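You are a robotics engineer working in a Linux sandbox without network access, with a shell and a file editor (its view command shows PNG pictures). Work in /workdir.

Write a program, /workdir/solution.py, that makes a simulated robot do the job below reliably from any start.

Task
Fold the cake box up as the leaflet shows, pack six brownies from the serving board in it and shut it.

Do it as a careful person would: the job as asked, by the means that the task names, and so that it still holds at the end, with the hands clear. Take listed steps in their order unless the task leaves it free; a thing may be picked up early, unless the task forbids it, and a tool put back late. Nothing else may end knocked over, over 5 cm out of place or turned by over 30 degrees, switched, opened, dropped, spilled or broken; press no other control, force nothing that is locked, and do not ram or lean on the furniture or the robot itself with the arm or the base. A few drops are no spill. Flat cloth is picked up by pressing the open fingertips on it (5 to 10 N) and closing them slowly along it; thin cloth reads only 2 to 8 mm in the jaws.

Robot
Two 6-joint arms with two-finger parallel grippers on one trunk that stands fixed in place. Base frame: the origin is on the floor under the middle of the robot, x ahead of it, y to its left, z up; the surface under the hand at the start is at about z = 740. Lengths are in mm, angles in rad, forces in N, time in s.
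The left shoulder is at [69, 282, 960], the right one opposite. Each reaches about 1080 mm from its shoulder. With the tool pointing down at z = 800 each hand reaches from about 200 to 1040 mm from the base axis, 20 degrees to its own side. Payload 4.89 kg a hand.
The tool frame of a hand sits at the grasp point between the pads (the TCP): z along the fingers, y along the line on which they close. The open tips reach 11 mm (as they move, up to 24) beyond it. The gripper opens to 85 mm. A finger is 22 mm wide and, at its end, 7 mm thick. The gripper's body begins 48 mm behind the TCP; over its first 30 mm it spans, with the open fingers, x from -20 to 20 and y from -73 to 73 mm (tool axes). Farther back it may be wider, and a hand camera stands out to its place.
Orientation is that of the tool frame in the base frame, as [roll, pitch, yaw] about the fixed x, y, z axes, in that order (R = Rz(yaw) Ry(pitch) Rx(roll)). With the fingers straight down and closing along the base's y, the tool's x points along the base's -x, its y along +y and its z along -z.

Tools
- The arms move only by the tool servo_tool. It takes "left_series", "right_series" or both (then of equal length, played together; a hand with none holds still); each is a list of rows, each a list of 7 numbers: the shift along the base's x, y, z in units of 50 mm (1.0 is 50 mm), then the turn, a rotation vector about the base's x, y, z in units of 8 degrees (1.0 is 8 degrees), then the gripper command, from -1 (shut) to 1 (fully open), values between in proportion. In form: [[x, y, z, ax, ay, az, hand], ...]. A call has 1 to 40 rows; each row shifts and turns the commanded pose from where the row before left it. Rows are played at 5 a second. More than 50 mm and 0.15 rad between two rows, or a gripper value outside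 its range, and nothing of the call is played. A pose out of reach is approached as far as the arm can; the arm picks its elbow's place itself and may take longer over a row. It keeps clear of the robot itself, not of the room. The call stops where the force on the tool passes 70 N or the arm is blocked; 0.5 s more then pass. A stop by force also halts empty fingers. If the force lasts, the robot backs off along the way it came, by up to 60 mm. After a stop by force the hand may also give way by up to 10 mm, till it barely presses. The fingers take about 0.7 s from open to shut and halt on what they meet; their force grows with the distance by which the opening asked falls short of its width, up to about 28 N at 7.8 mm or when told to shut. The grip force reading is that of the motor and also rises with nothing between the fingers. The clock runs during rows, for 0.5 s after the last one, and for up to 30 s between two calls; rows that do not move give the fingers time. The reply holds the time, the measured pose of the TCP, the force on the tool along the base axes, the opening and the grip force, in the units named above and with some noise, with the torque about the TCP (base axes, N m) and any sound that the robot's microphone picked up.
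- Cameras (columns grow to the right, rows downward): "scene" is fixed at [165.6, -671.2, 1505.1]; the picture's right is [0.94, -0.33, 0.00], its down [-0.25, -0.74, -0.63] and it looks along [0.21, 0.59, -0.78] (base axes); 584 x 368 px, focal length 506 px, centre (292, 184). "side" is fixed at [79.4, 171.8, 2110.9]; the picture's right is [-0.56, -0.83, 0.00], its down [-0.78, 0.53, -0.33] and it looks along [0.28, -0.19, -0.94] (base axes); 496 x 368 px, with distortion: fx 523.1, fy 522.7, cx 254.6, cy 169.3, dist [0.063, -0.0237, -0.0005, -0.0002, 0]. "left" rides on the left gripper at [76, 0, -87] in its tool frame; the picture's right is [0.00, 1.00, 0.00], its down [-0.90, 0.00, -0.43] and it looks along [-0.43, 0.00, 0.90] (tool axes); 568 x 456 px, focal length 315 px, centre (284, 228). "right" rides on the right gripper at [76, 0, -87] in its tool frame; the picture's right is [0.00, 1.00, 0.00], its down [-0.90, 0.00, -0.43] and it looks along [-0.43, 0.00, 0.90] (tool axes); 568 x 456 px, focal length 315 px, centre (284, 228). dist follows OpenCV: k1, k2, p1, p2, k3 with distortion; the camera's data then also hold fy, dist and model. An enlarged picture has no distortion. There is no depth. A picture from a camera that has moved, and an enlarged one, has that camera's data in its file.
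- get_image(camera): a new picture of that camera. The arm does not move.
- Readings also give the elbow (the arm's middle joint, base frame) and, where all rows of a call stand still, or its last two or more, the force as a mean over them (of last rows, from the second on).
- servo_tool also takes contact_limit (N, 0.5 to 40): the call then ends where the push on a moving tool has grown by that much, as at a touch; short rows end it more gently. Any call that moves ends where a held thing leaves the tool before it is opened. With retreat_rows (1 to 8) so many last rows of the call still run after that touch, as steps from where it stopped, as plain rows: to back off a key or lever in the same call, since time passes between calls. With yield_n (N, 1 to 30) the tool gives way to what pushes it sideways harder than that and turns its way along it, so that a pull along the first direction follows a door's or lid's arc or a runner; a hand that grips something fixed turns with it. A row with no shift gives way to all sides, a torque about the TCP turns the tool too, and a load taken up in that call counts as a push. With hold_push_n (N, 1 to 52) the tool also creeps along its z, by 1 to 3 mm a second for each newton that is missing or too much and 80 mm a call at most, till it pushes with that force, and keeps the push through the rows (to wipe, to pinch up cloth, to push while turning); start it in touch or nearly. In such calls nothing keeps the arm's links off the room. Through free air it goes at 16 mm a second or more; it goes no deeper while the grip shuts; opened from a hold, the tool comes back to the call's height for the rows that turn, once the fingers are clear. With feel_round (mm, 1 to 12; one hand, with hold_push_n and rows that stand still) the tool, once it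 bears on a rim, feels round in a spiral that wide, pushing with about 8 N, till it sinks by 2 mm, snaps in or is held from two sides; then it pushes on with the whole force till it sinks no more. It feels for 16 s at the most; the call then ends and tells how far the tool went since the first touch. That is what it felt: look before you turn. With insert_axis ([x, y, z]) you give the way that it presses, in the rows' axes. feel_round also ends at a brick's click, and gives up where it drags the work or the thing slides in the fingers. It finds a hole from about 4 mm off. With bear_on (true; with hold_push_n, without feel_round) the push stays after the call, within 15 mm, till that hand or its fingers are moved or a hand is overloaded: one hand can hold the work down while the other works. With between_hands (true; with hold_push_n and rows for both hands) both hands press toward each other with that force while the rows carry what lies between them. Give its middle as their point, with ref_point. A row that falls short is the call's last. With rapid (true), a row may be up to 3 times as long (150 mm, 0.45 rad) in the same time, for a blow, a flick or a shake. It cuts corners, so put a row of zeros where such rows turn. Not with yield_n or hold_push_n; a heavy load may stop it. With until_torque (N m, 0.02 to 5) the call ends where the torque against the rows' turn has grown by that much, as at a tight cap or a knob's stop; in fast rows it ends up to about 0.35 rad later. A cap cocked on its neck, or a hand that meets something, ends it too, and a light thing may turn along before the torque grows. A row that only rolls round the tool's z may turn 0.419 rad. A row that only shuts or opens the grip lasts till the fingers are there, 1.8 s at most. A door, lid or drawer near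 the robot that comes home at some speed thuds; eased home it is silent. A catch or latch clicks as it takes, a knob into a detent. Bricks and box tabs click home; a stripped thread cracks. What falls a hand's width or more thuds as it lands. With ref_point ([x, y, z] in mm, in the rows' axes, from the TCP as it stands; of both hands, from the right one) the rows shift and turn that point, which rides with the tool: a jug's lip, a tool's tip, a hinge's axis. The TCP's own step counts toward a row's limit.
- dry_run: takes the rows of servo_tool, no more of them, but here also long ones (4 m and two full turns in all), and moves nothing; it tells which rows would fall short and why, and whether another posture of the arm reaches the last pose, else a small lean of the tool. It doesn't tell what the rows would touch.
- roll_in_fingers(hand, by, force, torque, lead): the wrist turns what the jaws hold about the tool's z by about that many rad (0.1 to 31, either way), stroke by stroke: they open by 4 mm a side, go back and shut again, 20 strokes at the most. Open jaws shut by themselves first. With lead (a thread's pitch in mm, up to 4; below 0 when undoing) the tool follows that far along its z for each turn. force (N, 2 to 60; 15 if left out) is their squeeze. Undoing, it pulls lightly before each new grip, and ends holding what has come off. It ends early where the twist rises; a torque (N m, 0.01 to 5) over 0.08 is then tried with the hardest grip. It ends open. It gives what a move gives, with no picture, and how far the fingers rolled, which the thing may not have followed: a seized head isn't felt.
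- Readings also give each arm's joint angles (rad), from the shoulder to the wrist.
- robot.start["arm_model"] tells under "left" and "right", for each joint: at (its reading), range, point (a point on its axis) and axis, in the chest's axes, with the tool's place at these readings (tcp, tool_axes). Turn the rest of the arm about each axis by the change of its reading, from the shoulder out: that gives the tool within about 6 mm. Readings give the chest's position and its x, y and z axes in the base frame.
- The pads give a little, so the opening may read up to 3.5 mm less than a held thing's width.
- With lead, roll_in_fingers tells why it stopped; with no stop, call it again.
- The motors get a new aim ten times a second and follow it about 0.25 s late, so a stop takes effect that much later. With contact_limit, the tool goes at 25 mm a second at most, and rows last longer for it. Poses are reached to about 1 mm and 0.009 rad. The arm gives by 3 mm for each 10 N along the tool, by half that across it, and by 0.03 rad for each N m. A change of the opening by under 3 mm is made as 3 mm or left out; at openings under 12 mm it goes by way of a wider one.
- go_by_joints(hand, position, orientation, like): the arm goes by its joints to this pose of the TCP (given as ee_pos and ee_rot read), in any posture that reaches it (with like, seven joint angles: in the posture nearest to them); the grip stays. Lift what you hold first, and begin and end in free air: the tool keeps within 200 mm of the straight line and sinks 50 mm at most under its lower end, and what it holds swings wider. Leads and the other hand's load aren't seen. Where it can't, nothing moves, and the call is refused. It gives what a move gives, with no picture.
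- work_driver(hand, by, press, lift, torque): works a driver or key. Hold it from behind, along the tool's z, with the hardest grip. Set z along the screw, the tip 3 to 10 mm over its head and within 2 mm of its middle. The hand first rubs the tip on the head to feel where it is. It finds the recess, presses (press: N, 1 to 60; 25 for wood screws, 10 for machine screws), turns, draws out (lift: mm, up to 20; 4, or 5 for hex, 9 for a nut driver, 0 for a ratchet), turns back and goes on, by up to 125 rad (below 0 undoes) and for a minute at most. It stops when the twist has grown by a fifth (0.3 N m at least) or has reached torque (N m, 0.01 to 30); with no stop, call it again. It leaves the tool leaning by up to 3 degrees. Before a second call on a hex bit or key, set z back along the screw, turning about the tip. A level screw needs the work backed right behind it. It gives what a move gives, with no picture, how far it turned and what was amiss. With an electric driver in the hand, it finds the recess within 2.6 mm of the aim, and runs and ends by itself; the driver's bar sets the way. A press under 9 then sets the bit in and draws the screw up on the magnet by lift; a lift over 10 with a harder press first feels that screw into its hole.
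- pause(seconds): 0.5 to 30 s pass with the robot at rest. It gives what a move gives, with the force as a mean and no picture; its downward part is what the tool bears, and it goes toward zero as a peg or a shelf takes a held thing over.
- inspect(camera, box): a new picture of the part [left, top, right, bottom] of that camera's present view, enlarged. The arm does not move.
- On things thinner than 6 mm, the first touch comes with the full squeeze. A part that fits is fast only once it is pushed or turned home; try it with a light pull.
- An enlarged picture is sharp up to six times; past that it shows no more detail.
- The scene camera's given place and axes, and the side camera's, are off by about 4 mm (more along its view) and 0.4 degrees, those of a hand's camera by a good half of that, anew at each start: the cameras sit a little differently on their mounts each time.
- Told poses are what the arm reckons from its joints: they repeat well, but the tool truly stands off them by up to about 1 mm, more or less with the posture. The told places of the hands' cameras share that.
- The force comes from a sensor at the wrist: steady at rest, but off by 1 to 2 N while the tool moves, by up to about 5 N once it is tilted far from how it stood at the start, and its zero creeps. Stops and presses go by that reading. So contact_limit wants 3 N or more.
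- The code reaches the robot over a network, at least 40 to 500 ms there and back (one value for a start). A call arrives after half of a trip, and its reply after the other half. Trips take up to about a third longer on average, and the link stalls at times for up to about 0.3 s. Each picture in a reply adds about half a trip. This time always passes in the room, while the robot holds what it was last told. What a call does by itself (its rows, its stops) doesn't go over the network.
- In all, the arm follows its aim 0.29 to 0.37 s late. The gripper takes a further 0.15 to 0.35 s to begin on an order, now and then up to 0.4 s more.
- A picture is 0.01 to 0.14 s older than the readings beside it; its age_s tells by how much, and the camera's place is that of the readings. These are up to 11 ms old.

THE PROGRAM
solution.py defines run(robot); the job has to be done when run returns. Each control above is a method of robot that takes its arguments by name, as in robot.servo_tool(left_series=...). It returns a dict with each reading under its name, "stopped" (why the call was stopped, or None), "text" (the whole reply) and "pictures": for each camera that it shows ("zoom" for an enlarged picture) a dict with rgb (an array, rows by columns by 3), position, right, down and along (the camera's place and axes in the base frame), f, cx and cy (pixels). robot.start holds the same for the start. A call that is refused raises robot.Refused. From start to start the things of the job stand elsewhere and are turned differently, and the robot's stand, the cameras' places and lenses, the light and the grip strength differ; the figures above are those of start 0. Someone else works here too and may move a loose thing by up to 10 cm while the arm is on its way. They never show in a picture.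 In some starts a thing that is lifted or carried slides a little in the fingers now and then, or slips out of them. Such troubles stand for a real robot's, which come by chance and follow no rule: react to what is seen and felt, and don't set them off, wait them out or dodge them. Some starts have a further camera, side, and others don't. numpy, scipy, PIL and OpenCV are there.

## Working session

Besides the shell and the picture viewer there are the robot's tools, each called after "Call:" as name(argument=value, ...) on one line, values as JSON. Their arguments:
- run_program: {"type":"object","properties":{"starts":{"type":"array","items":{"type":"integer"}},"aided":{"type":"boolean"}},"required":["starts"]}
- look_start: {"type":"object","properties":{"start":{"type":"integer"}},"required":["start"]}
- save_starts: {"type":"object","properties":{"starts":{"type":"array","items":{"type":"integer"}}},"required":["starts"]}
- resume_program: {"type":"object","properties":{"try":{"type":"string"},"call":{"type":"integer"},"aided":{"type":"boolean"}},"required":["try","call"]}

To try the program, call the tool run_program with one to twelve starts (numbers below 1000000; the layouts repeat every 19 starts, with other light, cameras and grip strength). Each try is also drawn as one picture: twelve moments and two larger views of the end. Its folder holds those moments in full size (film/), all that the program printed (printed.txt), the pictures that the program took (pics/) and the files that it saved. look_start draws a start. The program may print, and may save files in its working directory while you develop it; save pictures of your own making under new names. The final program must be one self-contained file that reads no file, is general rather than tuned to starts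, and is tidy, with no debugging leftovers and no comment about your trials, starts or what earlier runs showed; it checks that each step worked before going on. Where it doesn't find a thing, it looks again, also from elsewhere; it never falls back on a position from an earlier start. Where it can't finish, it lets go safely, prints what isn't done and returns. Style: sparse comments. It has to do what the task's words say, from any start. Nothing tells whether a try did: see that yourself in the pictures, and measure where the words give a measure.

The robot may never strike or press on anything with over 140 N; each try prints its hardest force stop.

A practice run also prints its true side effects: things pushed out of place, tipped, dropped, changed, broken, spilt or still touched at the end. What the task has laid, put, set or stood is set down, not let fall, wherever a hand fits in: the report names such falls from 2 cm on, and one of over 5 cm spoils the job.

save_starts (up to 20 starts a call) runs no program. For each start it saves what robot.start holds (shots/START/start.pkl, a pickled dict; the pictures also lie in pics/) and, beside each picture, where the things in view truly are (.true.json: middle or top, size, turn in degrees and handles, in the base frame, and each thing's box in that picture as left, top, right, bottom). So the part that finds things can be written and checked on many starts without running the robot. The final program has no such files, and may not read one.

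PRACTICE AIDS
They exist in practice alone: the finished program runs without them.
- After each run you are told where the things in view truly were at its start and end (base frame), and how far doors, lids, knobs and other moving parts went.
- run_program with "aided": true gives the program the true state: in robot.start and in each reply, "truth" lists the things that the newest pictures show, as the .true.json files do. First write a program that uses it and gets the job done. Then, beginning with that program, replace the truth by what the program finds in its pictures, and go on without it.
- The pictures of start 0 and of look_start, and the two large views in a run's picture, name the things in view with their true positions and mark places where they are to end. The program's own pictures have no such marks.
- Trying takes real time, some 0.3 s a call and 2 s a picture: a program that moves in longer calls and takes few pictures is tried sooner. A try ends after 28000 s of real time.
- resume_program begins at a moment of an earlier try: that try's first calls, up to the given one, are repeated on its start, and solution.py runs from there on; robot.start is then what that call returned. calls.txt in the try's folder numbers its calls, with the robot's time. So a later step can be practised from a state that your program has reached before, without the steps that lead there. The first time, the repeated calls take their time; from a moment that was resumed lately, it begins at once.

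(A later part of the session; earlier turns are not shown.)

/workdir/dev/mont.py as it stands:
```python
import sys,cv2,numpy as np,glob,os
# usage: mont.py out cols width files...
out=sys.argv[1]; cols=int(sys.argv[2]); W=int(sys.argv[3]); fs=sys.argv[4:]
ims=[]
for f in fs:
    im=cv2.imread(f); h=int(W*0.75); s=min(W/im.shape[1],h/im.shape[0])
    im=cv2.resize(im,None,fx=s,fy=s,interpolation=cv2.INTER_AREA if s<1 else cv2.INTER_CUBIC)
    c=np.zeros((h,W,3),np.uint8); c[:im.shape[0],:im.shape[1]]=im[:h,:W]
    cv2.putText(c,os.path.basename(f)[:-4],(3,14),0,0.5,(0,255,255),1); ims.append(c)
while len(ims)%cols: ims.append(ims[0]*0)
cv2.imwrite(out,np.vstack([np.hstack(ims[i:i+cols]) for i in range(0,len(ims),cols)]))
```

View /tmp/ends.png

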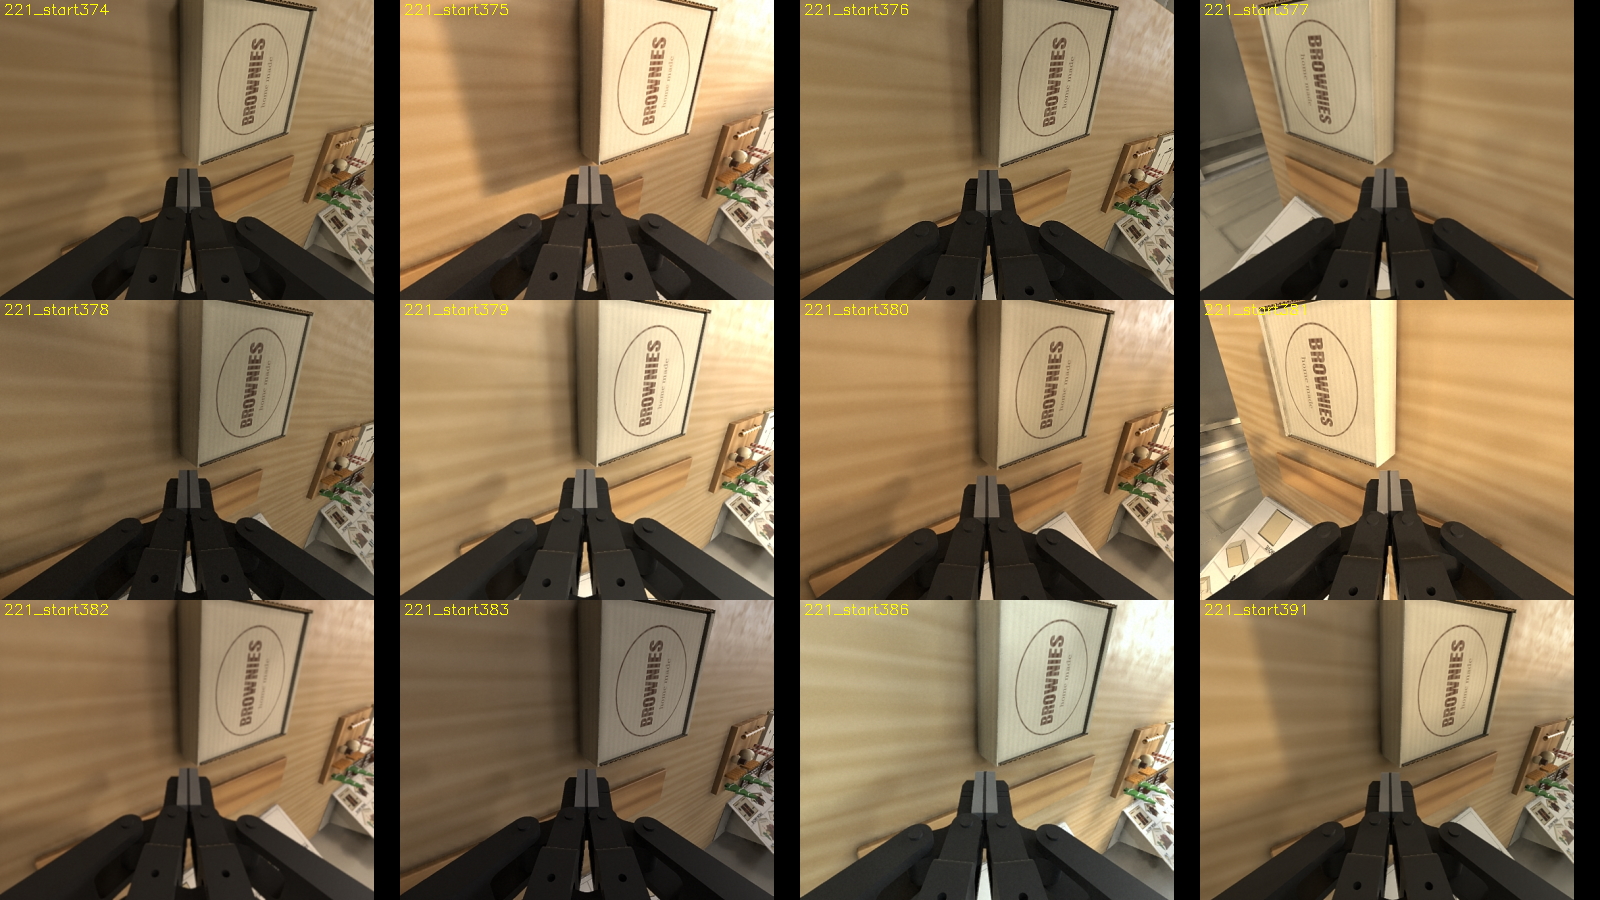

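View /workdir/runs/221_start386/film.png

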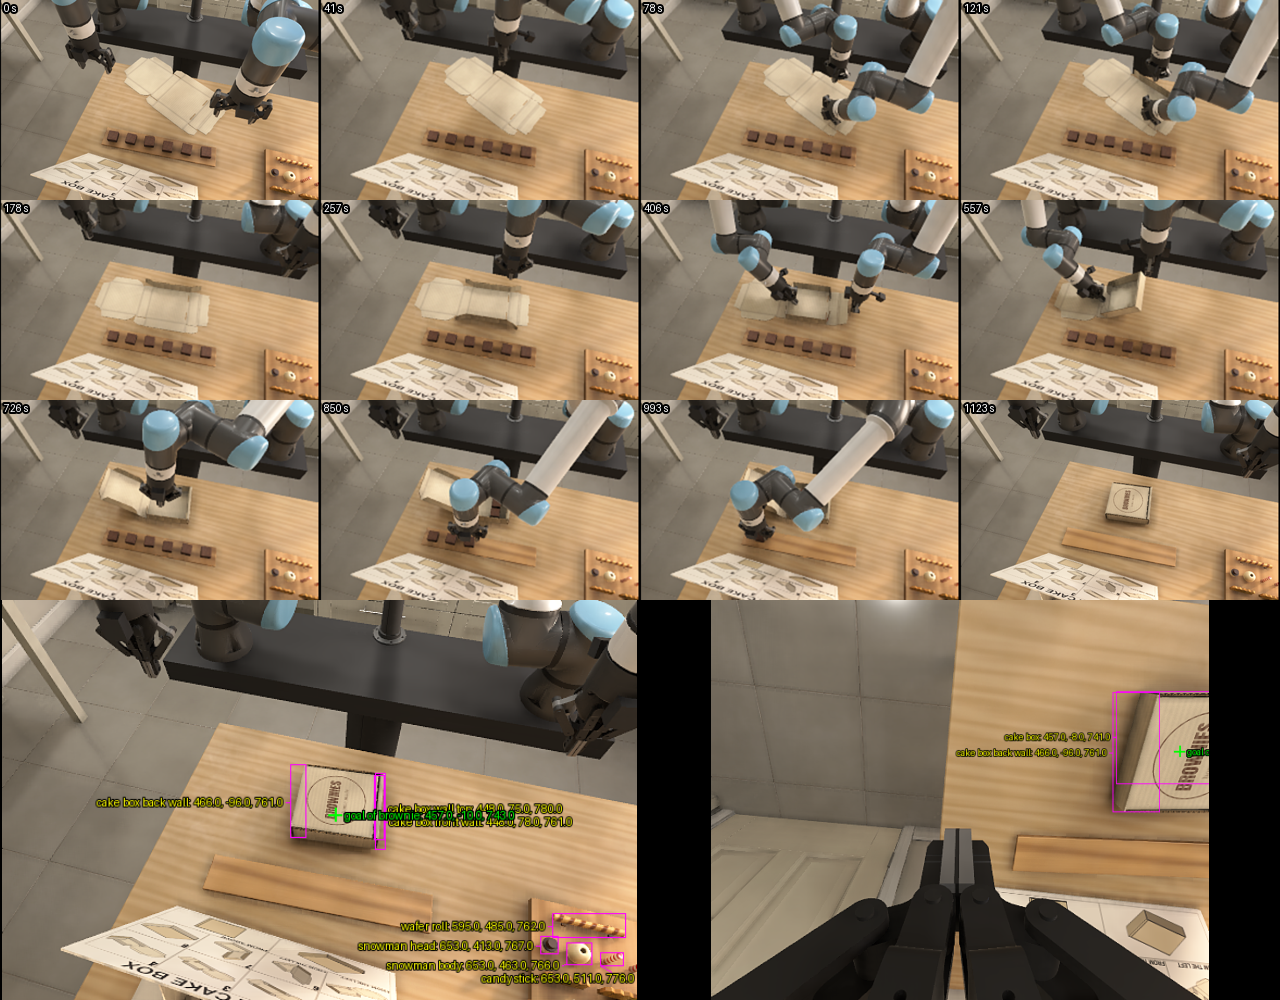

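Call:
run_program(starts=[384,385,387,388,389,390,392,399,405,70001,412345,987654])

```text
start 384: the program ran to its end; ended at 1015 s after 459 calls; force stops 0; side effects: none; picture: runs/222_start384/film.png
truly, at the start (base frame, mm): cake box middle [506.0, -78.0, 741.0], turned 174.0 degrees; brownie middle [724.0, 91.0, 759.0], turned -87.0 degrees; cake box inside top [506.0, -79.0, 743.0], turned 174.0 degrees; brownie middle [760.0, -195.0, 759.0], turned -81.0 degrees; brownie middle [735.0, 20.0, 759.0], turned -82.0 degrees; brownie middle [713.0, 162.0, 759.0], turned -80.0 degrees; brownie middle [738.0, -52.0, 759.0], turned -78.0 degrees; brownie middle [749.0, -124.0, 759.0], turned -85.0 degrees; cake box left lid wing middle [577.0, -295.0, 741.0], turned to 0.0 degrees (shut 90.0, open 0.0); cake box left back ear middle [596.0, -192.0, 741.0], turned to 0.0 degrees (shut 90.0, open 0.0); cake box lid middle [486.0, -284.0, 741.0], turned to 0.0 degrees (shut 90.0, open 0.0); cake box back wall middle [496.0, -183.0, 741.0], turned to -0.0 degrees (shut 90.0, open 0.0); cake box lid flap middle [476.0, -380.0, 741.0], turned to 0.0 degrees (shut 90.0, open 0.0); cake box right lid wing middle [394.0, -277.0, 741.0], turned to 0.0 degrees (shut 90.0, open 0.0); cake box left side middle [607.0, -87.0, 741.0], turned to 0.0 degrees (shut 90.0, open 0.0); cake box right back ear middle [395.0, -173.0, 741.0], turned to 0.0 degrees (shut 90.0, open 0.0)
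truly, at the end (base frame, mm): cake box middle [542.0, -26.0, 741.0], turned -171.0 degrees; brownie middle [492.0, -3.0, 754.0], turned -81.0 degrees; cake box inside top [543.0, -28.0, 743.0], turned -171.0 degrees; brownie middle [537.0, 4.0, 754.0], turned -81.0 degrees; brownie middle [583.0, 10.0, 754.0], turned -81.0 degrees; brownie middle [501.0, -63.0, 754.0], turned -81.0 degrees; brownie middle [546.0, -54.0, 754.0], turned -81.0 degrees; brownie middle [592.0, -48.0, 754.0], turned -81.0 degrees; wafer roll middle [695.0, 485.0, 762.0], turned 0.0 degrees; cake box right back ear middle [497.0, -118.0, 761.0], turned to 89.2 degrees (shut 90.0, open 0.0); snowman head middle [753.0, 413.0, 767.0], turned -90.0 degrees; cake box back wall middle [556.0, -113.0, 761.0], turned to 86.8 degrees (shut 90.0, open 0.0); cake box wall top middle [529.0, 56.0, 780.0], turned to 92.0 degrees (shut 90.0, open 0.0); snowman body middle [753.0, 463.0, 766.0], turned -90.0 degrees; cake box front wall middle [529.0, 60.0, 761.0], turned to 89.2 degrees (shut 90.0, open 0.0); cake box right front ear middle [472.0, 47.0, 761.0], turned to 89.5 degrees (shut 90.0, open 0.0)
truly, parts that move: cake box left lid wing turns from 90 (shut) to 0 (open) degrees: 0 at the start, 0 to 172 on the way, 92.4 at the end; cake box left back ear turns from 90 (shut) to 0 (open) degrees: 0 at the start, -36 to 155.7 on the way, 89.2 at the end; cake box lid turns from 90 (shut) to 0 (open) degrees: 0 at the start, -1 to 94.3 on the way, 94.3 at the end; cake box back wall turns from 90 (shut) to 0 (open) degrees: -0 at the start, -0.2 to 90.6 on the way, 86.8 at the end; cake box lid flap turns from 90 (shut) to 0 (open) degrees: 0 at the start, 0 to 116.4 on the way, 85.1 at the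 end; cake box right lid wing turns from 90 (shut) to 0 (open) degrees: 0 at the start, 0 to 172 on the way, 92.6 at the end; cake box left side turns from 90 (shut) to 0 (open) degrees: 0 at the start, 0 to 148.7 on the way, 89.2 at the end; cake box right back ear turns from 90 (shut) to 0 (open) degrees: 0 at the start, -27.9 to 153.9 on the way, 89.2 at the end
The box is folded, packed with six brownies and shut.

start 385: the simulator could not run this start; take another

start 387: the program ran to its end; ended at 1007 s after 439 calls; force stops 0; side effects: none; picture: runs/222_start387/film.png
truly, at the start (base frame, mm): cake box middle [604.0, 63.0, 742.0], turned -51.0 degrees; brownie middle [644.0, -217.0, 759.0], turned -133.0 degrees; cake box inside top [606.0, 64.0, 743.0], turned -51.0 degrees; brownie middle [599.0, -274.0, 759.0], turned -129.0 degrees; brownie middle [740.0, -110.0, 759.0], turned -130.0 degrees; brownie middle [830.0, 3.0, 759.0], turned -128.0 degrees; brownie middle [785.0, -54.0, 759.0], turned -135.0 degrees; brownie middle [689.0, -161.0, 759.0], turned -126.0 degrees; leaflet middle [821.0, -295.0, 873.0], turned -137.0 degrees; serving board middle [716.0, -137.0, 744.0], turned -131.0 degrees; cake box left back ear middle [622.0, 208.0, 742.0], turned to 0.0 degrees (shut 90.0, open 0.0); cake box right front ear middle [585.0, -83.0, 742.0], turned to -0.0 degrees (shut 90.0, open 0.0); cake box left lid wing middle [709.0, 267.0, 741.0], turned to 0.0 degrees (shut 90.0, open 0.0); cake box left side middle [540.0, 141.0, 742.0], turned to -0.0 degrees (shut 90.0, open 0.0); cake box back wall middle [687.0, 130.0, 742.0], turned to -0.1 degrees (shut 90.0, open 0.0); cake box lid middle [765.0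, 194.0, 741.0], turned to 0.1 degrees (shut 90.0, open 0.0)
truly, at the end (base frame, mm): cake box middle [567.0, -9.0, 741.0], turned -42.0 degrees; brownie middle [513.0, 0.0, 754.0], turned -132.0 degrees; cake box inside top [568.0, -8.0, 743.0], turned -42.0 degrees; brownie middle [547.0, -30.0, 754.0], turned -132.0 degrees; brownie middle [580.0, -61.0, 754.0], turned -132.0 degrees; brownie middle [554.0, 45.0, 754.0], turned -132.0 degrees; brownie middle [588.0, 15.0, 754.0], turned -132.0 degrees; brownie middle [620.0, -15.0, 754.0], turned -133.0 degrees; cake box right front ear middle [553.0, -109.0, 761.0], turned to 89.5 degrees (shut 90.0, open 0.0); cake box wall top middle [510.0, -71.0, 780.0], turned to 90.8 degrees (shut 90.0, open 0.0); cake box left back ear middle [579.0, 93.0, 761.0], turned to 89.2 degrees (shut 90.0, open 0.0); cake box front wall middle [508.0, -73.0, 761.0], turned to 89.2 degrees (shut 90.0, open 0.0); leaflet middle [821.0, -295.0, 873.0], turned -137.0 degrees; cake box inner wall middle [513.0, -68.0, 761.0], turned to 88.2 degrees (shut 90.0, open 0.0); cake box lid flap middle [516.0, -65.0, 763.0], turned to 85.2 degrees (shut 90.0, open 0.0)
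truly, parts that move: cake box left back ear turns from 90 (shut) to 0 (open) degrees: 0 at the start, -26.8 to 160.4 on the way, 89.2 at the end; cake box right front ear turns from 90 (shut) to 0 (open) degrees: -0 at the start, -70.1 to 93.4 on the way, 89.5 at the end; cake box left lid wing turns from 90 (shut) to 0 (open) degrees: 0 at the start, 0 to 172 on the way, 92.5 at the end; cake box left side turns from 90 (shut) to 0 (open) degrees: -0 at the start, -0 to 145.9 on the way, 89.2 at the end; cake box back wall turns from 90 (shut) to 0 (open) degrees: -0.1 at the start, -0.2 to 90.6 on the way, 86.8 at the end; cake box lid turns from 90 (shut) to 0 (open) degrees: 0.1 at the start, -0.7 to 94.1 on the way, 94.1 at the end; cake box right side turns from 90 (shut) to 0 (open) degrees: -0 at the start, -0 to 158.1 on the way, 89.2 at the end; cake box left front ear turns from 90 (shut) to 0 (open) degrees: -0 at the start, -26.8 to 160.2 on the way, 89.5 at the end
The box is folded, packed with six brownies and shut.

start 388: the program ran to its end; ended at 1049 s after 467 calls; force stops 0; side effects: none; picture: runs/222_start388/film.png
truly, at the start (base frame, mm): cake box middle [618.0, 30.0, 741.0], turned 125.0 degrees; brownie middle [895.0, 16.0, 759.0], turned -133.0 degrees; cake box inside top [616.0, 29.0, 743.0], turned 125.0 degrees; brownie middle [845.0, -36.0, 759.0], turned -140.0 degrees; brownie middle [739.0, -134.0, 759.0], turned -131.0 degrees; brownie middle [639.0, -238.0, 759.0], turned -134.0 degrees; brownie middle [795.0, -88.0, 759.0], turned -135.0 degrees; brownie middle [689.0, -186.0, 759.0], turned -138.0 degrees; cake box right front ear middle [649.0, 174.0, 741.0], turned to 0.0 degrees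 (shut 90.0, open 0.0); cake box right side middle [560.0, 113.0, 741.0], turned to 0.0 degrees (shut 90.0, open 0.0); cake box wall top middle [724.0, 103.0, 741.0], turned to 0.0 degrees (shut 90.0, open 0.0); cake box inner wall middle [742.0, 116.0, 741.0], turned to 0.0 degrees (shut 90.0, open 0.0); cake box front wall middle [705.0, 90.0, 741.0], turned to -0.0 degrees (shut 90.0, open 0.0); cake box left lid wing middle [497.0, -165.0, 741.0], turned to 0.0 degrees (shut 90.0, open 0.0); cake box right back ear middle [473.0, 53.0, 741.0], turned to 0.0 degrees (shut 90.0, open 0.0); cake box lid flap middle [367.0, -143.0, 741.0], turned to 0.0 degrees (shut 90.0, open 0.0)
truly, at the end (base frame, mm): cake box middle [686.0, 81.0, 741.0], turned 136.0 degrees; brownie middle [671.0, 134.0, 754.0], turned 136.0 degrees; cake box inside top [685.0, 80.0, 743.0], turned 136.0 degrees; brownie middle [705.0, 102.0, 754.0], turned -135.0 degrees; brownie middle [738.0, 70.0, 754.0], turned -134.0 degrees; brownie middle [631.0, 90.0, 754.0], turned -134.0 degrees; brownie middle [663.0, 58.0, 754.0], turned -134.0 degrees; brownie middle [696.0, 30.0, 754.0], turned 136.0 degrees
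truly, parts that move: cake box right front ear turns from 90 (shut) to 0 (open) degrees: 0 at the start, -45.7 to 155.9 on the way, 89.5 at the end; cake box right side turns from 90 (shut) to 0 (open) degrees: 0 at the start, 0 to 151 on the way, 89.2 at the end; cake box wall top turns from 90 (shut) to 0 (open) degrees: 0 at the start, 0 to 102.2 on the way, 91.6 at the end; cake box inner wall turns from 90 (shut) to 0 (open) degrees: 0 at the start, -1.9 to 109.1 on the way, 87.4 at the end; cake box front wall turns from 90 (shut) to 0 (open) degrees: -0 at the start, -0 to 91.3 on the way, 89.2 at the end; cake box left lid wing turns from 90 (shut) to 0 (open) degrees: 0 at the start, 0 to 172 on the way, 92.9 at the end; cake box right back ear turns from 90 (shut) to 0 (open) degrees: 0 at the start, -45.7 to 159 on the way, 89.2 at the end; cake box lid flap turns from 90 (shut) to 0 (open) degrees: 0 at the start, 0 to 105 on the way, 85.1 at the end
The box is folded, packed with six brownies and shut.

start 389: the program ran to its end; ended at 1082 s after 432 calls; force stops 0; side effects: none; picture: runs/222_start389/film.png
truly, at the start (base frame, mm): cake box middle [500.0, 1.0, 741.0], turned 141.0 degrees; brownie middle [531.0, -291.0, 759.0], turned -136.0 degrees; cake box inside top [499.0, 0.0, 743.0], turned 141.0 degrees; brownie middle [692.0, -147.0, 759.0], turned -137.0 degrees; brownie middle [583.0, -240.0, 759.0], turned -140.0 degrees; brownie middle [796.0, -47.0, 759.0], turned -135.0 degrees; brownie middle [744.0, -97.0, 759.0], turned -142.0 degrees; brownie middle [634.0, -190.0, 759.0], turned -133.0 degrees; cake box inner wall middle [596.0, 119.0, 741.0], turned to 0.0 degrees (shut 90.0, open 0.0);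 cake box wall top middle [582.0, 101.0, 741.0], turned to 0.0 degrees (shut 90.0, open 0.0); cake box front wall middle [568.0, 84.0, 741.0], turned to -0.0 degrees (shut 90.0, open 0.0); cake box left front ear middle [646.0, 21.0, 741.0], turned to 0.0 degrees (shut 90.0, open 0.0); cake box right front ear middle [490.0, 148.0, 741.0], turned to 0.0 degrees (shut 90.0, open 0.0); leaflet middle [807.0, -335.0, 873.0], turned -140.0 degrees; cake box left side middle [579.0, -63.0, 741.0], turned to 0.0 degrees (shut 90.0, open 0.0); snowman head middle [1001.0, 148.0, 767.0], turned -135.0 degrees
truly, at the end (base frame, mm): cake box middle [664.0, 93.0, 741.0], turned 134.0 degrees; brownie middle [655.0, 147.0, 754.0], turned -136.0 degrees; cake box inside top [663.0, 91.0, 743.0], turned 134.0 degrees; brownie middle [685.0, 113.0, 754.0], turned -136.0 degrees; brownie middle [717.0, 80.0, 754.0], turned -136.0 degrees; brownie middle [609.0, 104.0, 754.0], turned -136.0 degrees; brownie middle [641.0, 72.0, 754.0], turned -136.0 degrees; brownie middle [673.0, 38.0, 754.0], turned -136.0 degrees; leaflet middle [807.0, -335.0, 873.0], turned -140.0 degrees; serving board middle [665.0, -170.0, 744.0], turned -138.0 degrees
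truly, parts that move: cake box inner wall turns from 90 (shut) to 0 (open) degrees: 0 at the start, -2.2 to 110 on the way, 85.6 at the end; cake box wall top turns from 90 (shut) to 0 (open) degrees: 0 at the start, 0 to 104.4 on the way, 93.4 at the end; cake box front wall turns from 90 (shut) to 0 (open) degrees: -0 at the start, -0.1 to 91 on the way, 89.2 at the end; cake box left front ear turns from 90 (shut) to 0 (open) degrees: 0 at the start, -24.6 to 155.6 on the way, 89.5 at the end; cake box right front ear turns from 90 (shut) to 0 (open) degrees: 0 at the start, -57 to 157.3 on the way, 89.5 at the end; cake box left side turns from 90 (shut) to 0 (open) degrees: 0 at the start, 0 to 145.1 on the way, 89.4 at the end; cake box left lid wing turns from 90 (shut) to 0 (open) degrees: 0 at the start, 0 to 172 on the way, 93.1 at the end; cake box left back ear turns from 90 (shut) to 0 (open) degrees: 0 at the start, -24.6 to 155.8 on the way, 89.2 at the end
The box is folded, packed with six brownies and shut.

start 390: the program ran to its end; ended at 1185 s after 449 calls; force stops 0; side effects: none; picture: runs/222_start390/film.png
truly, at the start (base frame, mm): cake box middle [617.0, 173.0, 742.0], turned -67.0 degrees; brownie middle [739.0, 24.0, 759.0], turned 43.0 degrees; cake box inside top [619.0, 173.0, 743.0], turned -67.0 degrees; brownie middle [788.0, 77.0, 759.0], turned 47.0 degrees; brownie middle [690.0, -28.0, 759.0], turned 50.0 degrees; brownie middle [635.0, -75.0, 759.0], turned 46.0 degrees; brownie middle [536.0, -180.0, 759.0], turned 48.0 degrees; brownie middle [585.0, -127.0, 759.0], turned 41.0 degrees; cake box left back ear middle [675.0, 307.0, 742.0], turned to 0.0 degrees (shut 90.0, open 0.0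); cake box left side middle [578.0, 266.0, 742.0], turned to -0.0 degrees (shut 90.0, open 0.0); leaflet middle [760.0, -199.0, 873.0], turned -136.0 degrees; cake box back wall middle [715.0, 214.0, 742.0], turned to -0.1 degrees (shut 90.0, open 0.0); serving board middle [661.0, -50.0, 744.0], turned 45.0 degrees; cake box left lid wing middle [775.0, 339.0, 741.0], turned to 0.0 degrees (shut 90.0, open 0.0); cake box left front ear middle [479.0, 224.0, 742.0], turned to -0.0 degrees (shut 90.0, open 0.0); cake box lid middle [808.0, 253.0, 741.0], turned to 0.1 degrees (shut 90.0, open 0.0)
truly, at the end (base frame, mm): cake box middle [526.0, 87.0, 741.0], turned -47.0 degrees; brownie middle [473.0, 100.0, 754.0], turned 44.0 degrees; cake box inside top [528.0, 88.0, 743.0], turned -47.0 degrees; brownie middle [504.0, 67.0, 754.0], turned 44.0 degrees; brownie middle [537.0, 35.0, 754.0], turned -46.0 degrees; brownie middle [516.0, 142.0, 754.0], turned 43.0 degrees; brownie middle [548.0, 108.0, 754.0], turned 43.0 degrees; brownie middle [580.0, 74.0, 754.0], turned 43.0 degrees; cake box left back ear middle [546.0, 187.0, 761.0], turned to 89.2 degrees (shut 90.0, open 0.0); cake box left lid wing middle [478.0, 145.0, 765.0], turned to 93.7 degrees (shut 90.0, open 0.0); cake box left side middle [470.0, 146.0, 761.0], turned to 89.4 degrees (shut 90.0, open 0.0); leaflet middle [760.0, -199.0, 873.0], turned -136.0 degrees; cake box back wall middle [590.0, 147.0, 761.0], turned to 86.8 degrees (shut 90.0, open 0.0); cake box lid middle [532.0, 91.0, 779.0], turned to 94.0 degrees (shut 90.0, open 0.0); cake box right front ear middle [505.0, -12.0, 761.0], turned to 89.5 degrees (shut 90.0, open 0.0)
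truly, parts that move: cake box left back ear turns from 90 (shut) to 0 (open) degrees: 0 at the start, -50.9 to 157 on the way, 89.2 at the end; cake box left side turns from 90 (shut) to 0 (open) degrees: -0 at the start, -0 to 152.5 on the way, 89.4 at the end; cake box back wall turns from 90 (shut) to 0 (open) degrees: -0.1 at the start, -0.3 to 90.6 on the way, 86.8 at the end; cake box left lid wing turns from 90 (shut) to 0 (open) degrees: 0 at the start, 0 to 172 on the way, 93.7 at the end; cake box left front ear turns from 90 (shut) to 0 (open) degrees: -0 at the start, -51 to 156.1 on the way, 89.5 at the end; cake box lid turns from 90 (shut) to 0 (open) degrees: 0.1 at the start, -0.4 to 94 on the way, 94 at the end; cake box right front ear turns from 90 (shut) to 0 (open) degrees: -0 at the start, -58.2 to 155.5 on the way, 89.5 at the end; cake box right side turns from 90 (shut) to 0 (open) degrees: -0 at the start, -0 to 154.5 on the way, 89.4 at the end
The box is folded, packed with six brownies and shut.

start 392: the program ran to its end; ended at 1043 s after 470 calls; force stops 0; side effects: none; picture: runs/222_start392/film.png
truly, at the start (base frame, mm): cake box middle [529.0, -12.0, 741.0], turned 113.0 degrees; brownie middle [822.0, 1.0, 759.0], turned -129.0 degrees; cake box inside top [528.0, -13.0, 743.0], turned 113.0 degrees; brownie middle [677.0, -160.0, 759.0], turned -127.0 degrees; brownie middle [776.0, -55.0, 759.0], turned -136.0 degrees; brownie middle [730.0, -110.0, 759.0], turned -131.0 degrees; brownie middle [585.0, -270.0, 759.0], turned -130.0 degrees; brownie middle [631.0, -215.0, 759.0], turned -134.0 degrees; cake box right front ear middle [589.0, 123.0, 741.0], turned to 0.0 degrees (shut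 90.0, open 0.0); cake box inner wall middle [669.0, 47.0, 741.0], turned to 0.0 degrees (shut 90.0, open 0.0); cake box wall top middle [648.0, 38.0, 741.0], turned to 0.0 degrees (shut 90.0, open 0.0); cake box front wall middle [627.0, 29.0, 741.0], turned to -0.0 degrees (shut 90.0, open 0.0); cake box right side middle [490.0, 81.0, 741.0], turned to 0.0 degrees (shut 90.0, open 0.0); cake box left front ear middle [667.0, -63.0, 741.0], turned to 0.0 degrees (shut 90.0, open 0.0); leaflet middle [798.0, -289.0, 873.0], turned -138.0 degrees; cake box left side middle [568.0, -105.0, 741.0], turned to 0.0 degrees (shut 90.0, open 0.0)
truly, at the end (base frame, mm): cake box middle [648.0, 97.0, 741.0], turned 140.0 degrees; brownie middle [631.0, 148.0, 754.0], turned -130.0 degrees; cake box inside top [647.0, 96.0, 743.0], turned 140.0 degrees; brownie middle [666.0, 119.0, 754.0], turned -130.0 degrees; brownie middle [704.0, 89.0, 754.0], turned 140.0 degrees; brownie middle [592.0, 102.0, 754.0], turned -130.0 degrees; brownie middle [627.0, 72.0, 754.0], turned -130.0 degrees; brownie middle [663.0, 43.0, 754.0], turned -130.0 degrees; leaflet middle [798.0, -289.0, 873.0], turned -138.0 degrees; cake box right front ear middle [657.0, 198.0, 761.0], turned to 89.5 degrees (shut 90.0, open 0.0)
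truly, parts that move: cake box right front ear turns from 90 (shut) to 0 (open) degrees: 0 at the start, -55.7 to 158.1 on the way, 89.5 at the end; cake box inner wall turns from 90 (shut) to 0 (open) degrees: 0 at the start, -2.7 to 110.7 on the way, 85.5 at the end; cake box wall top turns from 90 (shut) to 0 (open) degrees: 0 at the start, 0 to 100.7 on the way, 93.5 at the end; cake box front wall turns from 90 (shut) to 0 (open) degrees: -0 at the start, -0.1 to 90.9 on the way, 89.2 at the end; cake box right side turns from 90 (shut) to 0 (open) degrees: 0 at the start, 0 to 153.8 on the way, 89.5 at the end; cake box left front ear turns from 90 (shut) to 0 (open) degrees: 0 at the start, -28.1 to 155.1 on the way, 89.5 at the end; cake box left side turns from 90 (shut) to 0 (open) degrees: 0 at the start, 0 to 146.7 on the way, 89.4 at the end; light switch rocker turns from -7 (shut) to 7 (open) degrees: 7 at the start, 7 to 7 on the way, 7 at the end
The box is folded, packed with six brownies and shut.

start 399: the program ran to its end; ended at 928 s after 431 calls; force stops 0; side effects: none; picture: runs/222_start399/film.png
truly, at the start (base frame, mm): cake box middle [374.0, -56.0, 742.0], turned 175.0 degrees; brownie middle [551.0, 113.0, 759.0], turned -96.0 degrees; cake box inside top [373.0, -57.0, 743.0], turned 175.0 degrees; brownie middle [552.0, 40.0, 759.0], turned -91.0 degrees; brownie middle [551.0, 185.0, 759.0], turned -89.0 degrees; brownie middle [545.0, -175.0, 759.0], turned -90.0 degrees; brownie middle [544.0, -31.0, 759.0], turned -87.0 degrees; brownie middle [544.0, -103.0, 759.0], turned -94.0 degrees; snowman head middle [553.0, 413.0, 767.0], turned -90.0 degrees; fir tree middle [649.0, 438.0, 790.0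], turned -90.0 degrees; fence panel middle [605.0, 438.0, 766.0], turned -90.0 degrees; snowman body middle [553.0, 463.0, 766.0], turned -90.0 degrees; cake box left lid wing middle [446.0, -273.0, 741.0], turned to 0.0 degrees (shut 90.0, open 0.0); cake box left back ear middle [465.0, -170.0, 742.0], turned to 0.0 degrees (shut 90.0, open 0.0); candy stick middle [553.0, 511.0, 776.0], turned -90.0 degrees; slotted rack middle [565.0, 485.0, 750.0], turned -90.0 degrees
truly, at the end (base frame, mm): cake box middle [353.0, 62.0, 741.0], turned 179.0 degrees; brownie middle [307.0, 92.0, 754.0], turned -90.0 degrees; cake box inside top [353.0, 61.0, 743.0], turned 179.0 degrees; brownie middle [353.0, 92.0, 754.0], turned -90.0 degrees; brownie middle [399.0, 92.0, 754.0], turned -90.0 degrees; brownie middle [307.0, 31.0, 754.0], turned -90.0 degrees; brownie middle [353.0, 30.0, 754.0], turned -90.0 degrees; brownie middle [400.0, 30.0, 754.0], turned -90.0 degrees; snowman head middle [553.0, 413.0, 767.0], turned -90.0 degrees; cake box wall top middle [354.0, 146.0, 781.0], turned to 90.6 degrees (shut 90.0, open 0.0); cake box left front ear middle [412.0, 145.0, 761.0], turned to 89.5 degrees (shut 90.0, open 0.0); snowman body middle [553.0, 463.0, 766.0], turned -90.0 degrees; wafer roll middle [495.0, 485.0, 762.0], turned 0.0 degrees; cake box front wall middle [354.0, 149.0, 761.0], turned to 89.2 degrees (shut 90.0, open 0.0); cake box inner wall middle [354.0, 142.0, 761.0], turned to 88.3 degrees (shut 90.0, open 0.0); cake box lid flap middle [354.0, 138.0, 763.0], turned to 85.2 degrees (shut 90.0, open 0.0)
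truly, parts that move: cake box left lid wing turns from 90 (shut) to 0 (open) degrees: 0 at the start, 0 to 172 on the way, 92.3 at the end; cake box left back ear turns from 90 (shut) to 0 (open) degrees: 0 at the start, -29.8 to 153 on the way, 89.3 at the end; cake box lid turns from 90 (shut) to 0 (open) degrees: 0.1 at the start, -1 to 94.1 on the way, 94.1 at the end; cake box back wall turns from 90 (shut) to 0 (open) degrees: -0.1 at the start, -0.5 to 90.6 on the way, 86.8 at the end; cake box lid flap turns from 90 (shut) to 0 (open) degrees: -0 at the start, -0 to 100.5 on the way, 85.2 at the end; cake box left side turns from 90 (shut) to 0 (open) degrees: -0 at the start, -0 to 147.1 on the way, 89.2 at the end; cake box inner wall turns from 90 (shut) to 0 (open) degrees: 0 at the start, -1.9 to 106.4 on the way, 88.3 at the end; cake box wall top turns from 90 (shut) to 0 (open) degrees: 0 at the start, 0 to 99.6 on the way, 90.6 at the end
The box is folded, packed with six brownies and shut.

start 405: the program ran to its end; ended at 962 s after 440 calls; force stops 0; side effects: none; picture: runs/222_start405/film.png
truly, at the start (base frame, mm): cake box middle [414.0, 48.0, 741.0], turned 153.0 degrees; brownie middle [651.0, 30.0, 759.0], turned -86.0 degrees; cake box inside top [413.0, 46.0, 743.0], turned 153.0 degrees; brownie middle [643.0, 102.0, 759.0], turned -91.0 degrees; brownie middle [649.0, -42.0, 759.0], turned -82.0 degrees; brownie middle [636.0, 174.0, 759.0], turned -84.0 degrees; brownie middle [656.0, -114.0, 759.0], turned -89.0 degrees; brownie middle [664.0, -185.0, 759.0], turned -85.0 degrees; cake box inner wall middle [482.0, 184.0, 741.0], turned to 0.0 degrees (shut 90.0, open 0.0); cake box wall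 top middle [472.0, 163.0, 741.0], turned to 0.0 degrees (shut 90.0, open 0.0); cake box front wall middle [462.0, 143.0, 741.0], turned to -0.0 degrees (shut 90.0, open 0.0); snowman head middle [653.0, 413.0, 767.0], turned -90.0 degrees; cake box left front ear middle [552.0, 99.0, 741.0], turned to -0.0 degrees (shut 90.0, open 0.0); cake box right front ear middle [372.0, 189.0, 741.0], turned to 0.0 degrees (shut 90.0, open 0.0); snowman body middle [653.0, 463.0, 766.0], turned -90.0 degrees; fence panel middle [705.0, 438.0, 766.0], turned -90.0 degrees
truly, at the end (base frame, mm): cake box middle [458.0, -9.0, 741.0], turned -175.0 degrees; brownie middle [408.0, 17.0, 754.0], turned -85.0 degrees; cake box inside top [458.0, -11.0, 743.0], turned -175.0 degrees; brownie middle [455.0, 21.0, 754.0], turned -85.0 degrees; brownie middle [500.0, 24.0, 754.0], turned -85.0 degrees; brownie middle [414.0, -44.0, 754.0], turned -85.0 degrees; brownie middle [459.0, -41.0, 754.0], turned -85.0 degrees; brownie middle [505.0, -36.0, 754.0], turned -85.0 degrees; wafer roll middle [594.0, 485.0, 762.0], turned 0.0 degrees; cake box wall top middle [450.0, 74.0, 780.0], turned to 94.2 degrees (shut 90.0, open 0.0); cake box back wall middle [465.0, -97.0, 761.0], turned to 86.8 degrees (shut 90.0, open 0.0); cake box right back ear middle [406.0, -98.0, 761.0], turned to 89.2 degrees (shut 90.0, open 0.0); cake box front wall middle [450.0, 77.0, 761.0], turned to 89.3 degrees (shut 90.0, open 0.0); cake box left front ear middle [507.0, 79.0, 761.0], turned to 89.5 degrees (shut 90.0, open 0.0); cake box inner wall middle [450.0, 70.0, 761.0], turned to 84.7 degrees (shut 90.0, open 0.0); cake box lid flap middle [451.0, 66.0, 763.0], turned to 85.2 degrees (shut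 90.0, open 0.0)
truly, parts that move: cake box inner wall turns from 90 (shut) to 0 (open) degrees: 0 at the start, -2 to 101.2 on the way, 84.7 at the end; cake box wall top turns from 90 (shut) to 0 (open) degrees: 0 at the start, 0 to 107 on the way, 94.2 at the end; cake box front wall turns from 90 (shut) to 0 (open) degrees: -0 at the start, -0.1 to 90.8 on the way, 89.3 at the end; cake box left front ear turns from 90 (shut) to 0 (open) degrees: -0 at the start, -45.9 to 155 on the way, 89.5 at the end; cake box right front ear turns from 90 (shut) to 0 (open) degrees: 0 at the start, -53.4 to 157.3 on the way, 89.5 at the end; cake box right side turns from 90 (shut) to 0 (open) degrees: 0 at the start, 0 to 153.3 on the way, 89.6 at the end; cake box left side turns from 90 (shut) to 0 (open) degrees: 0 at the start, 0 to 151.2 on the way, 89.6 at the end; cake box left lid wing turns from 90 (shut) to 0 (open) degrees: 0 at the start, 0 to 172 on the way, 92.5 at the end
The box is folded, packed with six brownies and shut.

start 70001: the program ran to its end; ended at 1131 s after 487 calls; force stops 0; side effects: none; picture: runs/222_start70001/film.png
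truly, at the start (base frame, mm): cake box middle [694.0, 187.0, 741.0], turned 137.0 degrees; brownie middle [669.0, -123.0, 759.0], turned -137.0 degrees; cake box inside top [693.0, 186.0, 743.0], turned 137.0 degrees; brownie middle [821.0, 31.0, 759.0], turned -139.0 degrees; brownie middle [869.0, 84.0, 759.0], turned -132.0 degrees; brownie middle [620.0, -176.0, 759.0], turned -133.0 degrees; brownie middle [717.0, -69.0, 759.0], turned -130.0 degrees; brownie middle [772.0, -22.0, 759.0], turned -134.0 degrees; cake box right front ear middle [692.0, 335.0, 741.0], turned to 0.0 degrees (shut 90.0, open 0.0); cake box wall top middle [781.0, 283.0, 741.0], turned to 0.0 degrees (shut 90.0, open 0.0); cake box inner wall middle [796.0, 299.0, 741.0], turned to 0.0 degrees (shut 90.0, open 0.0); cake box front wall middle [766.0, 266.0, 741.0], turned to -0.0 degrees (shut 90.0, open 0.0); cake box right side middle [619.0, 256.0, 741.0], turned to 0.0 degrees (shut 90.0, open 0.0); leaflet middle [877.0, -206.0, 873.0], turned -147.0 degrees; cake box left lid wing middle [620.0, -29.0, 741.0], turned to 0.0 degrees (shut 90.0, open 0.0); cake box lid flap middle [489.0, -37.0, 741.0], turned to 0.0 degrees (shut 90.0, open 0.0)
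truly, at the end (base frame, mm): cake box middle [643.0, 131.0, 741.0], turned 138.0 degrees; brownie middle [629.0, 185.0, 754.0], turned -132.0 degrees; cake box inside top [641.0, 130.0, 743.0], turned 138.0 degrees; brownie middle [663.0, 154.0, 754.0], turned -132.0 degrees; brownie middle [695.0, 125.0, 754.0], turned 138.0 degrees; brownie middle [588.0, 140.0, 754.0], turned -132.0 degrees; brownie middle [622.0, 110.0, 754.0], turned -132.0 degrees; brownie middle [657.0, 79.0, 754.0], turned -132.0 degrees; cake box right front ear middle [656.0, 232.0, 761.0], turned to 89.5 degrees (shut 90.0, open 0.0); cake box right side middle [582.0, 186.0, 761.0], turned to 89.2 degrees (shut 90.0, open 0.0); cake box right lid wing middle [583.0, 179.0, 764.0], turned to 92.5 degrees (shut 90.0, open 0.0)
truly, parts that move: cake box right front ear turns from 90 (shut) to 0 (open) degrees: 0 at the start, -39.2 to 156.2 on the way, 89.5 at the end; cake box wall top turns from 90 (shut) to 0 (open) degrees: 0 at the start, 0 to 100.2 on the way, 90.7 at the end; cake box inner wall turns from 90 (shut) to 0 (open) degrees: 0 at the start, -2.8 to 105.3 on the way, 88.3 at the end; cake box front wall turns from 90 (shut) to 0 (open) degrees: -0 at the start, -0 to 90.7 on the way, 89.2 at the end; cake box right side turns from 90 (shut) to 0 (open) degrees: 0 at the start, 0 to 149.4 on the way, 89.2 at the end; cake box left lid wing turns from 90 (shut) to 0 (open) degrees: 0 at the start, 0 to 172 on the way, 93 at the end; cake box lid flap turns from 90 (shut) to 0 (open) degrees: 0 at the start, 0 to 109.7 on the way, 85 at the end; cake box right lid wing turns from 90 (shut) to 0 (open) degrees: 0 at the start, 0 to 172 on the way, 92.5 at the end
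The box is folded, packed with six brownies and shut.

start 412345: the program ran to its end; ended at 961 s after 429 calls; force stops 0; side effects: none; picture: runs/222_start412345/film.png
truly, at the start (base frame, mm): cake box middle [604.0, 63.0, 742.0], turned -51.0 degrees; brownie middle [644.0, -217.0, 759.0], turned -133.0 degrees; cake box inside top [606.0, 64.0, 743.0], turned -51.0 degrees; brownie middle [599.0, -274.0, 759.0], turned -129.0 degrees; brownie middle [740.0, -110.0, 759.0], turned -130.0 degrees; brownie middle [830.0, 3.0, 759.0], turned -128.0 degrees; brownie middle [785.0, -54.0, 759.0], turned -135.0 degrees; brownie middle [689.0, -161.0, 759.0], turned -126.0 degrees; leaflet middle [821.0, -295.0, 873.0], turned -137.0 degrees; cake box left side middle [540.0, 141.0, 742.0], turned to -0.0 degrees (shut 90.0, open 0.0); cake box left back ear middle [622.0, 208.0, 742.0], turned to 0.0 degrees (shut 90.0, open 0.0); cake box left front ear middle [457.0, 73.0, 742.0], turned to -0.0 degrees (shut 90.0, open 0.0); cake box back wall middle [687.0, 130.0, 742.0], turned to -0.1 degrees (shut 90.0, open 0.0); cake box left lid wing middle [709.0, 267.0, 741.0], turned to 0.0 degrees (shut 90.0, open 0.0); cake box front wall middle [522.0, -4.0, 742.0], turned to -0.0 degrees (shut 90.0, open 0.0); serving board middle [716.0, -137.0, 744.0], turned -131.0 degrees
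truly, at the end (base frame, mm): cake box middle [568.0, -8.0, 741.0], turned -41.0 degrees; brownie middle [513.0, 0.0, 754.0], turned -131.0 degrees; cake box inside top [569.0, -7.0, 743.0], turned -41.0 degrees; brownie middle [548.0, -31.0, 754.0], turned -131.0 degrees; brownie middle [583.0, -61.0, 754.0], turned -131.0 degrees; brownie middle [553.0, 45.0, 754.0], turned -131.0 degrees; brownie middle [588.0, 14.0, 754.0], turned -131.0 degrees; brownie middle [623.0, -17.0, 754.0], turned -131.0 degrees; cake box right front ear middle [557.0, -109.0, 761.0], turned to 89.5 degrees (shut 90.0, open 0.0); cake box wall top middle [513.0, -71.0, 781.0], turned to 90.7 degrees (shut 90.0, open 0.0); cake box left back ear middle [579.0, 94.0, 761.0], turned to 89.2 degrees (shut 90.0, open 0.0); cake box front wall middle [511.0, -74.0, 761.0], turned to 89.2 degrees (shut 90.0, open 0.0); leaflet middle [821.0, -295.0, 873.0], turned -137.0 degrees; cake box inner wall middle [516.0, -68.0, 761.0], turned to 88.3 degrees (shut 90.0, open 0.0); cake box lid flap middle [519.0, -65.0, 764.0], turned to 85.6 degrees (shut 90.0, open 0.0)
truly, parts that move: cake box left side turns from 90 (shut) to 0 (open) degrees: -0 at the start, -0 to 146.7 on the way, 89.1 at the end; cake box left back ear turns from 90 (shut) to 0 (open) degrees: 0 at the start, -28.1 to 159.5 on the way, 89.2 at the end; cake box left front ear turns from 90 (shut) to 0 (open) degrees: -0 at the start, -28.2 to 153.5 on the way, 89.5 at the end; cake box back wall turns from 90 (shut) to 0 (open) degrees: -0.1 at the start, -0.2 to 90.6 on the way, 86.8 at the end; cake box left lid wing turns from 90 (shut) to 0 (open) degrees: 0 at the start, 0 to 172 on the way, 92.6 at the end; cake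 box front wall turns from 90 (shut) to 0 (open) degrees: -0 at the start, -0 to 91.3 on the way, 89.2 at the end; cake box right front ear turns from 90 (shut) to 0 (open) degrees: -0 at the start, -57 to 154.1 on the way, 89.5 at the end; cake box inner wall turns from 90 (shut) to 0 (open) degrees: 0 at the start, -2.3 to 106.7 on the way, 88.3 at the end
The box is folded, packed with six brownies and shut.

start 987654: the program ran to its end; ended at 1114 s after 440 calls; force stops 0; side effects: none; picture: runs/222_start987654/film.png
truly, at the start (base frame, mm): cake box middle [693.0, 57.0, 742.0], turned 135.0 degrees; brownie middle [793.0, -106.0, 759.0], turned -131.0 degrees; cake box inside top [692.0, 56.0, 743.0], turned 135.0 degrees; brownie middle [695.0, -211.0, 759.0], turned -134.0 degrees; brownie middle [650.0, -267.0, 759.0], turned -130.0 degrees; brownie middle [741.0, -156.0, 759.0], turned -127.0 degrees; brownie middle [884.0, 6.0, 759.0], turned -129.0 degrees; brownie middle [839.0, -50.0, 759.0], turned -136.0 degrees; cake box right front ear middle [699.0, 204.0, 742.0], turned to -0.0 degrees (shut 90.0, open 0.0); cake box right side middle [622.0, 129.0, 742.0], turned to -0.0 degrees (shut 90.0, open 0.0); cake box left lid wing middle [608.0, -156.0, 741.0], turned to 0.0 degrees (shut 90.0, open 0.0); cake box front wall middle [769.0, 132.0, 742.0], turned to -0.0 degrees (shut 90.0, open 0.0); cake box right back ear middle [547.0, 55.0, 742.0], turned to 0.0 degrees (shut 90.0, open 0.0); cake box wall top middle [785.0, 148.0, 742.0], turned to 0.0 degrees (shut 90.0, open 0.0); cake box inner wall middle [801.0, 163.0, 742.0], turned to 0.0 degrees (shut 90.0, open 0.0); serving board middle [769.0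, -132.0, 744.0], turned -132.0 degrees
truly, at the end (base frame, mm): cake box middle [679.0, 68.0, 741.0], turned 141.0 degrees; brownie middle [661.0, 120.0, 754.0], turned -129.0 degrees; cake box inside top [677.0, 67.0, 743.0], turned 141.0 degrees; brownie middle [697.0, 92.0, 754.0], turned -128.0 degrees; brownie middle [732.0, 63.0, 754.0], turned -128.0 degrees; brownie middle [623.0, 74.0, 754.0], turned -128.0 degrees; brownie middle [659.0, 45.0, 754.0], turned -128.0 degrees; brownie middle [696.0, 16.0, 754.0], turned -129.0 degrees
truly, parts that move: cake box right front ear turns from 90 (shut) to 0 (open) degrees: -0 at the start, -32.5 to 155.4 on the way, 89.5 at the end; cake box right side turns from 90 (shut) to 0 (open) degrees: -0 at the start, -0 to 147.8 on the way, 89.4 at the end; cake box left lid wing turns from 90 (shut) to 0 (open) degrees: 0 at the start, 0 to 172 on the way, 93.3 at the end; cake box front wall turns from 90 (shut) to 0 (open) degrees: -0 at the start, -0 to 91.1 on the way, 89.2 at the end; cake box right back ear turns from 90 (shut) to 0 (open) degrees: 0 at the start, -32.4 to 157.5 on the way, 89.2 at the end; cake box wall top turns from 90 (shut) to 0 (open) degrees: 0 at the start, 0 to 101.7 on the way, 93.1 at the end; cake box inner wall turns from 90 (shut) to 0 (open) degrees: 0 at the start, -2.1 to 109.6 on the way, 85.9 at the end; cake box lid flap turns from 90 (shut) to 0 (open) degrees: 0 at the start, 0 to 108.2 on the way, 85 at the end
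The box is folded, packed with six brownies and shut.
```

```bash
cd /workdir && ls runs | grep ^222; ls runs/222_start385 2>/dev/null; rm -f /tmp/ends/*; for d in runs/222_start*; do f=$(ls $d/pics/*.png 2>/dev/null| tail -1); [ -n "$f" ] && cp $f /tmp/ends/$(basename $d).png; done; python dev/mont.py /tmp/ends.png 4 300 /tmp/ends/*.png; ls runs/222_start387/pics/*.png | xargs -n1 basename | tr '\n' ' ' | cut -c1-500
```

```text
222_start384
222_start387
222_start388
222_start389
222_start390
222_start392
222_start399
222_start405
222_start412345
222_start70001
222_start987654
000_left.png 000_right.png 000_scene.png 000_side.png 004_scene.png 005_left.png 006_right.png 013_left.png 015_left.png 018_left.png 022_right.png 024_right.png 027_right.png 038_right.png 053_right.png 079_right.png 084_left.png 094_left.png 104_right.png 127_right.png 137_left.png 149_left.png 159_right.png 174_right.png 225_right.png 244_left.png 288_right.png 297_right.png 300_right.png 304_right.png 313_right.png 315_right.png 317_right.png 319_right.png 325_right.png 329_right.png 338_rig
```

View /tmp/ends.png

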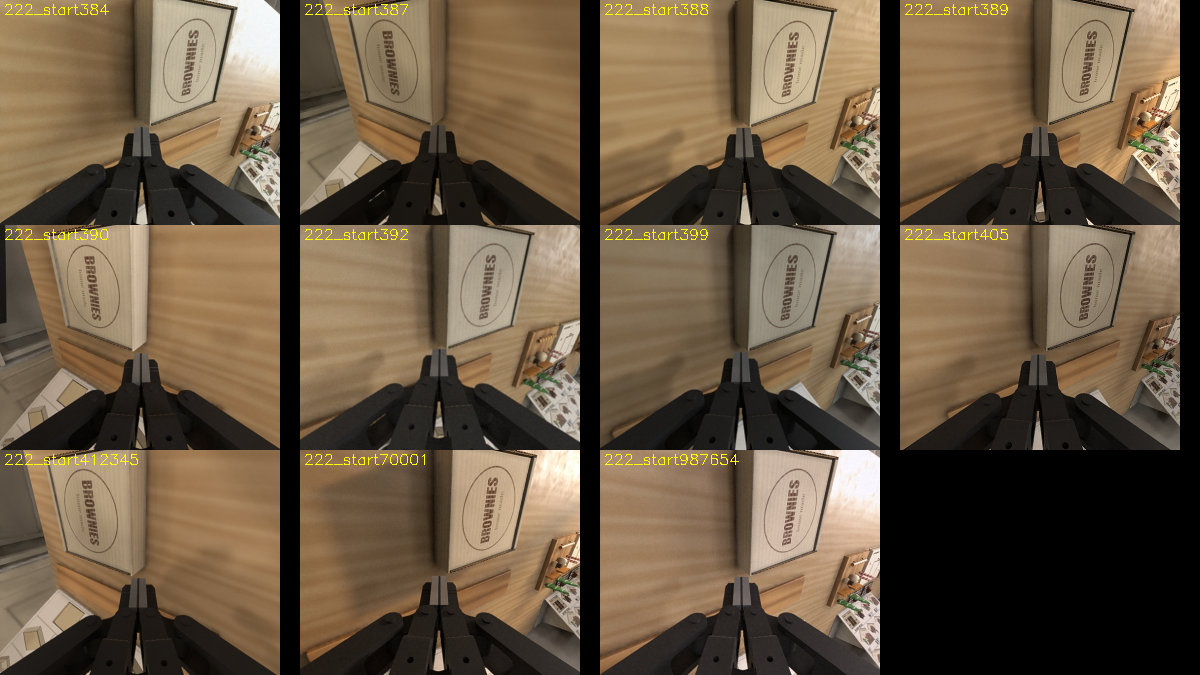

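```bash
cd /workdir && python dev/mont.py /tmp/e387.png 2 568 runs/222_start387/pics/159_right.png runs/222_start387/pics/174_right.png; sed -n 159,176p runs/222_start387/calls.txt | tr '\n' ';'
```

```text
159 428.6 s servo_tool;160 430.4 s servo_tool;161 432.3 s servo_tool;162 434.3 s servo_tool;163 437.6 s servo_tool;164 440.0 s servo_tool;165 443.2 s servo_tool;166 446.3 s servo_tool;167 448.9 s servo_tool;168 450.9 s servo_tool;169 453.9 s servo_tool;170 456.7 s servo_tool;171 460.7 s servo_tool;172 462.3 s servo_tool;173 464.1 s servo_tool;174 467.6 s servo_tool;175 469.2 s servo_tool;176 471.6 s servo_tool;
```

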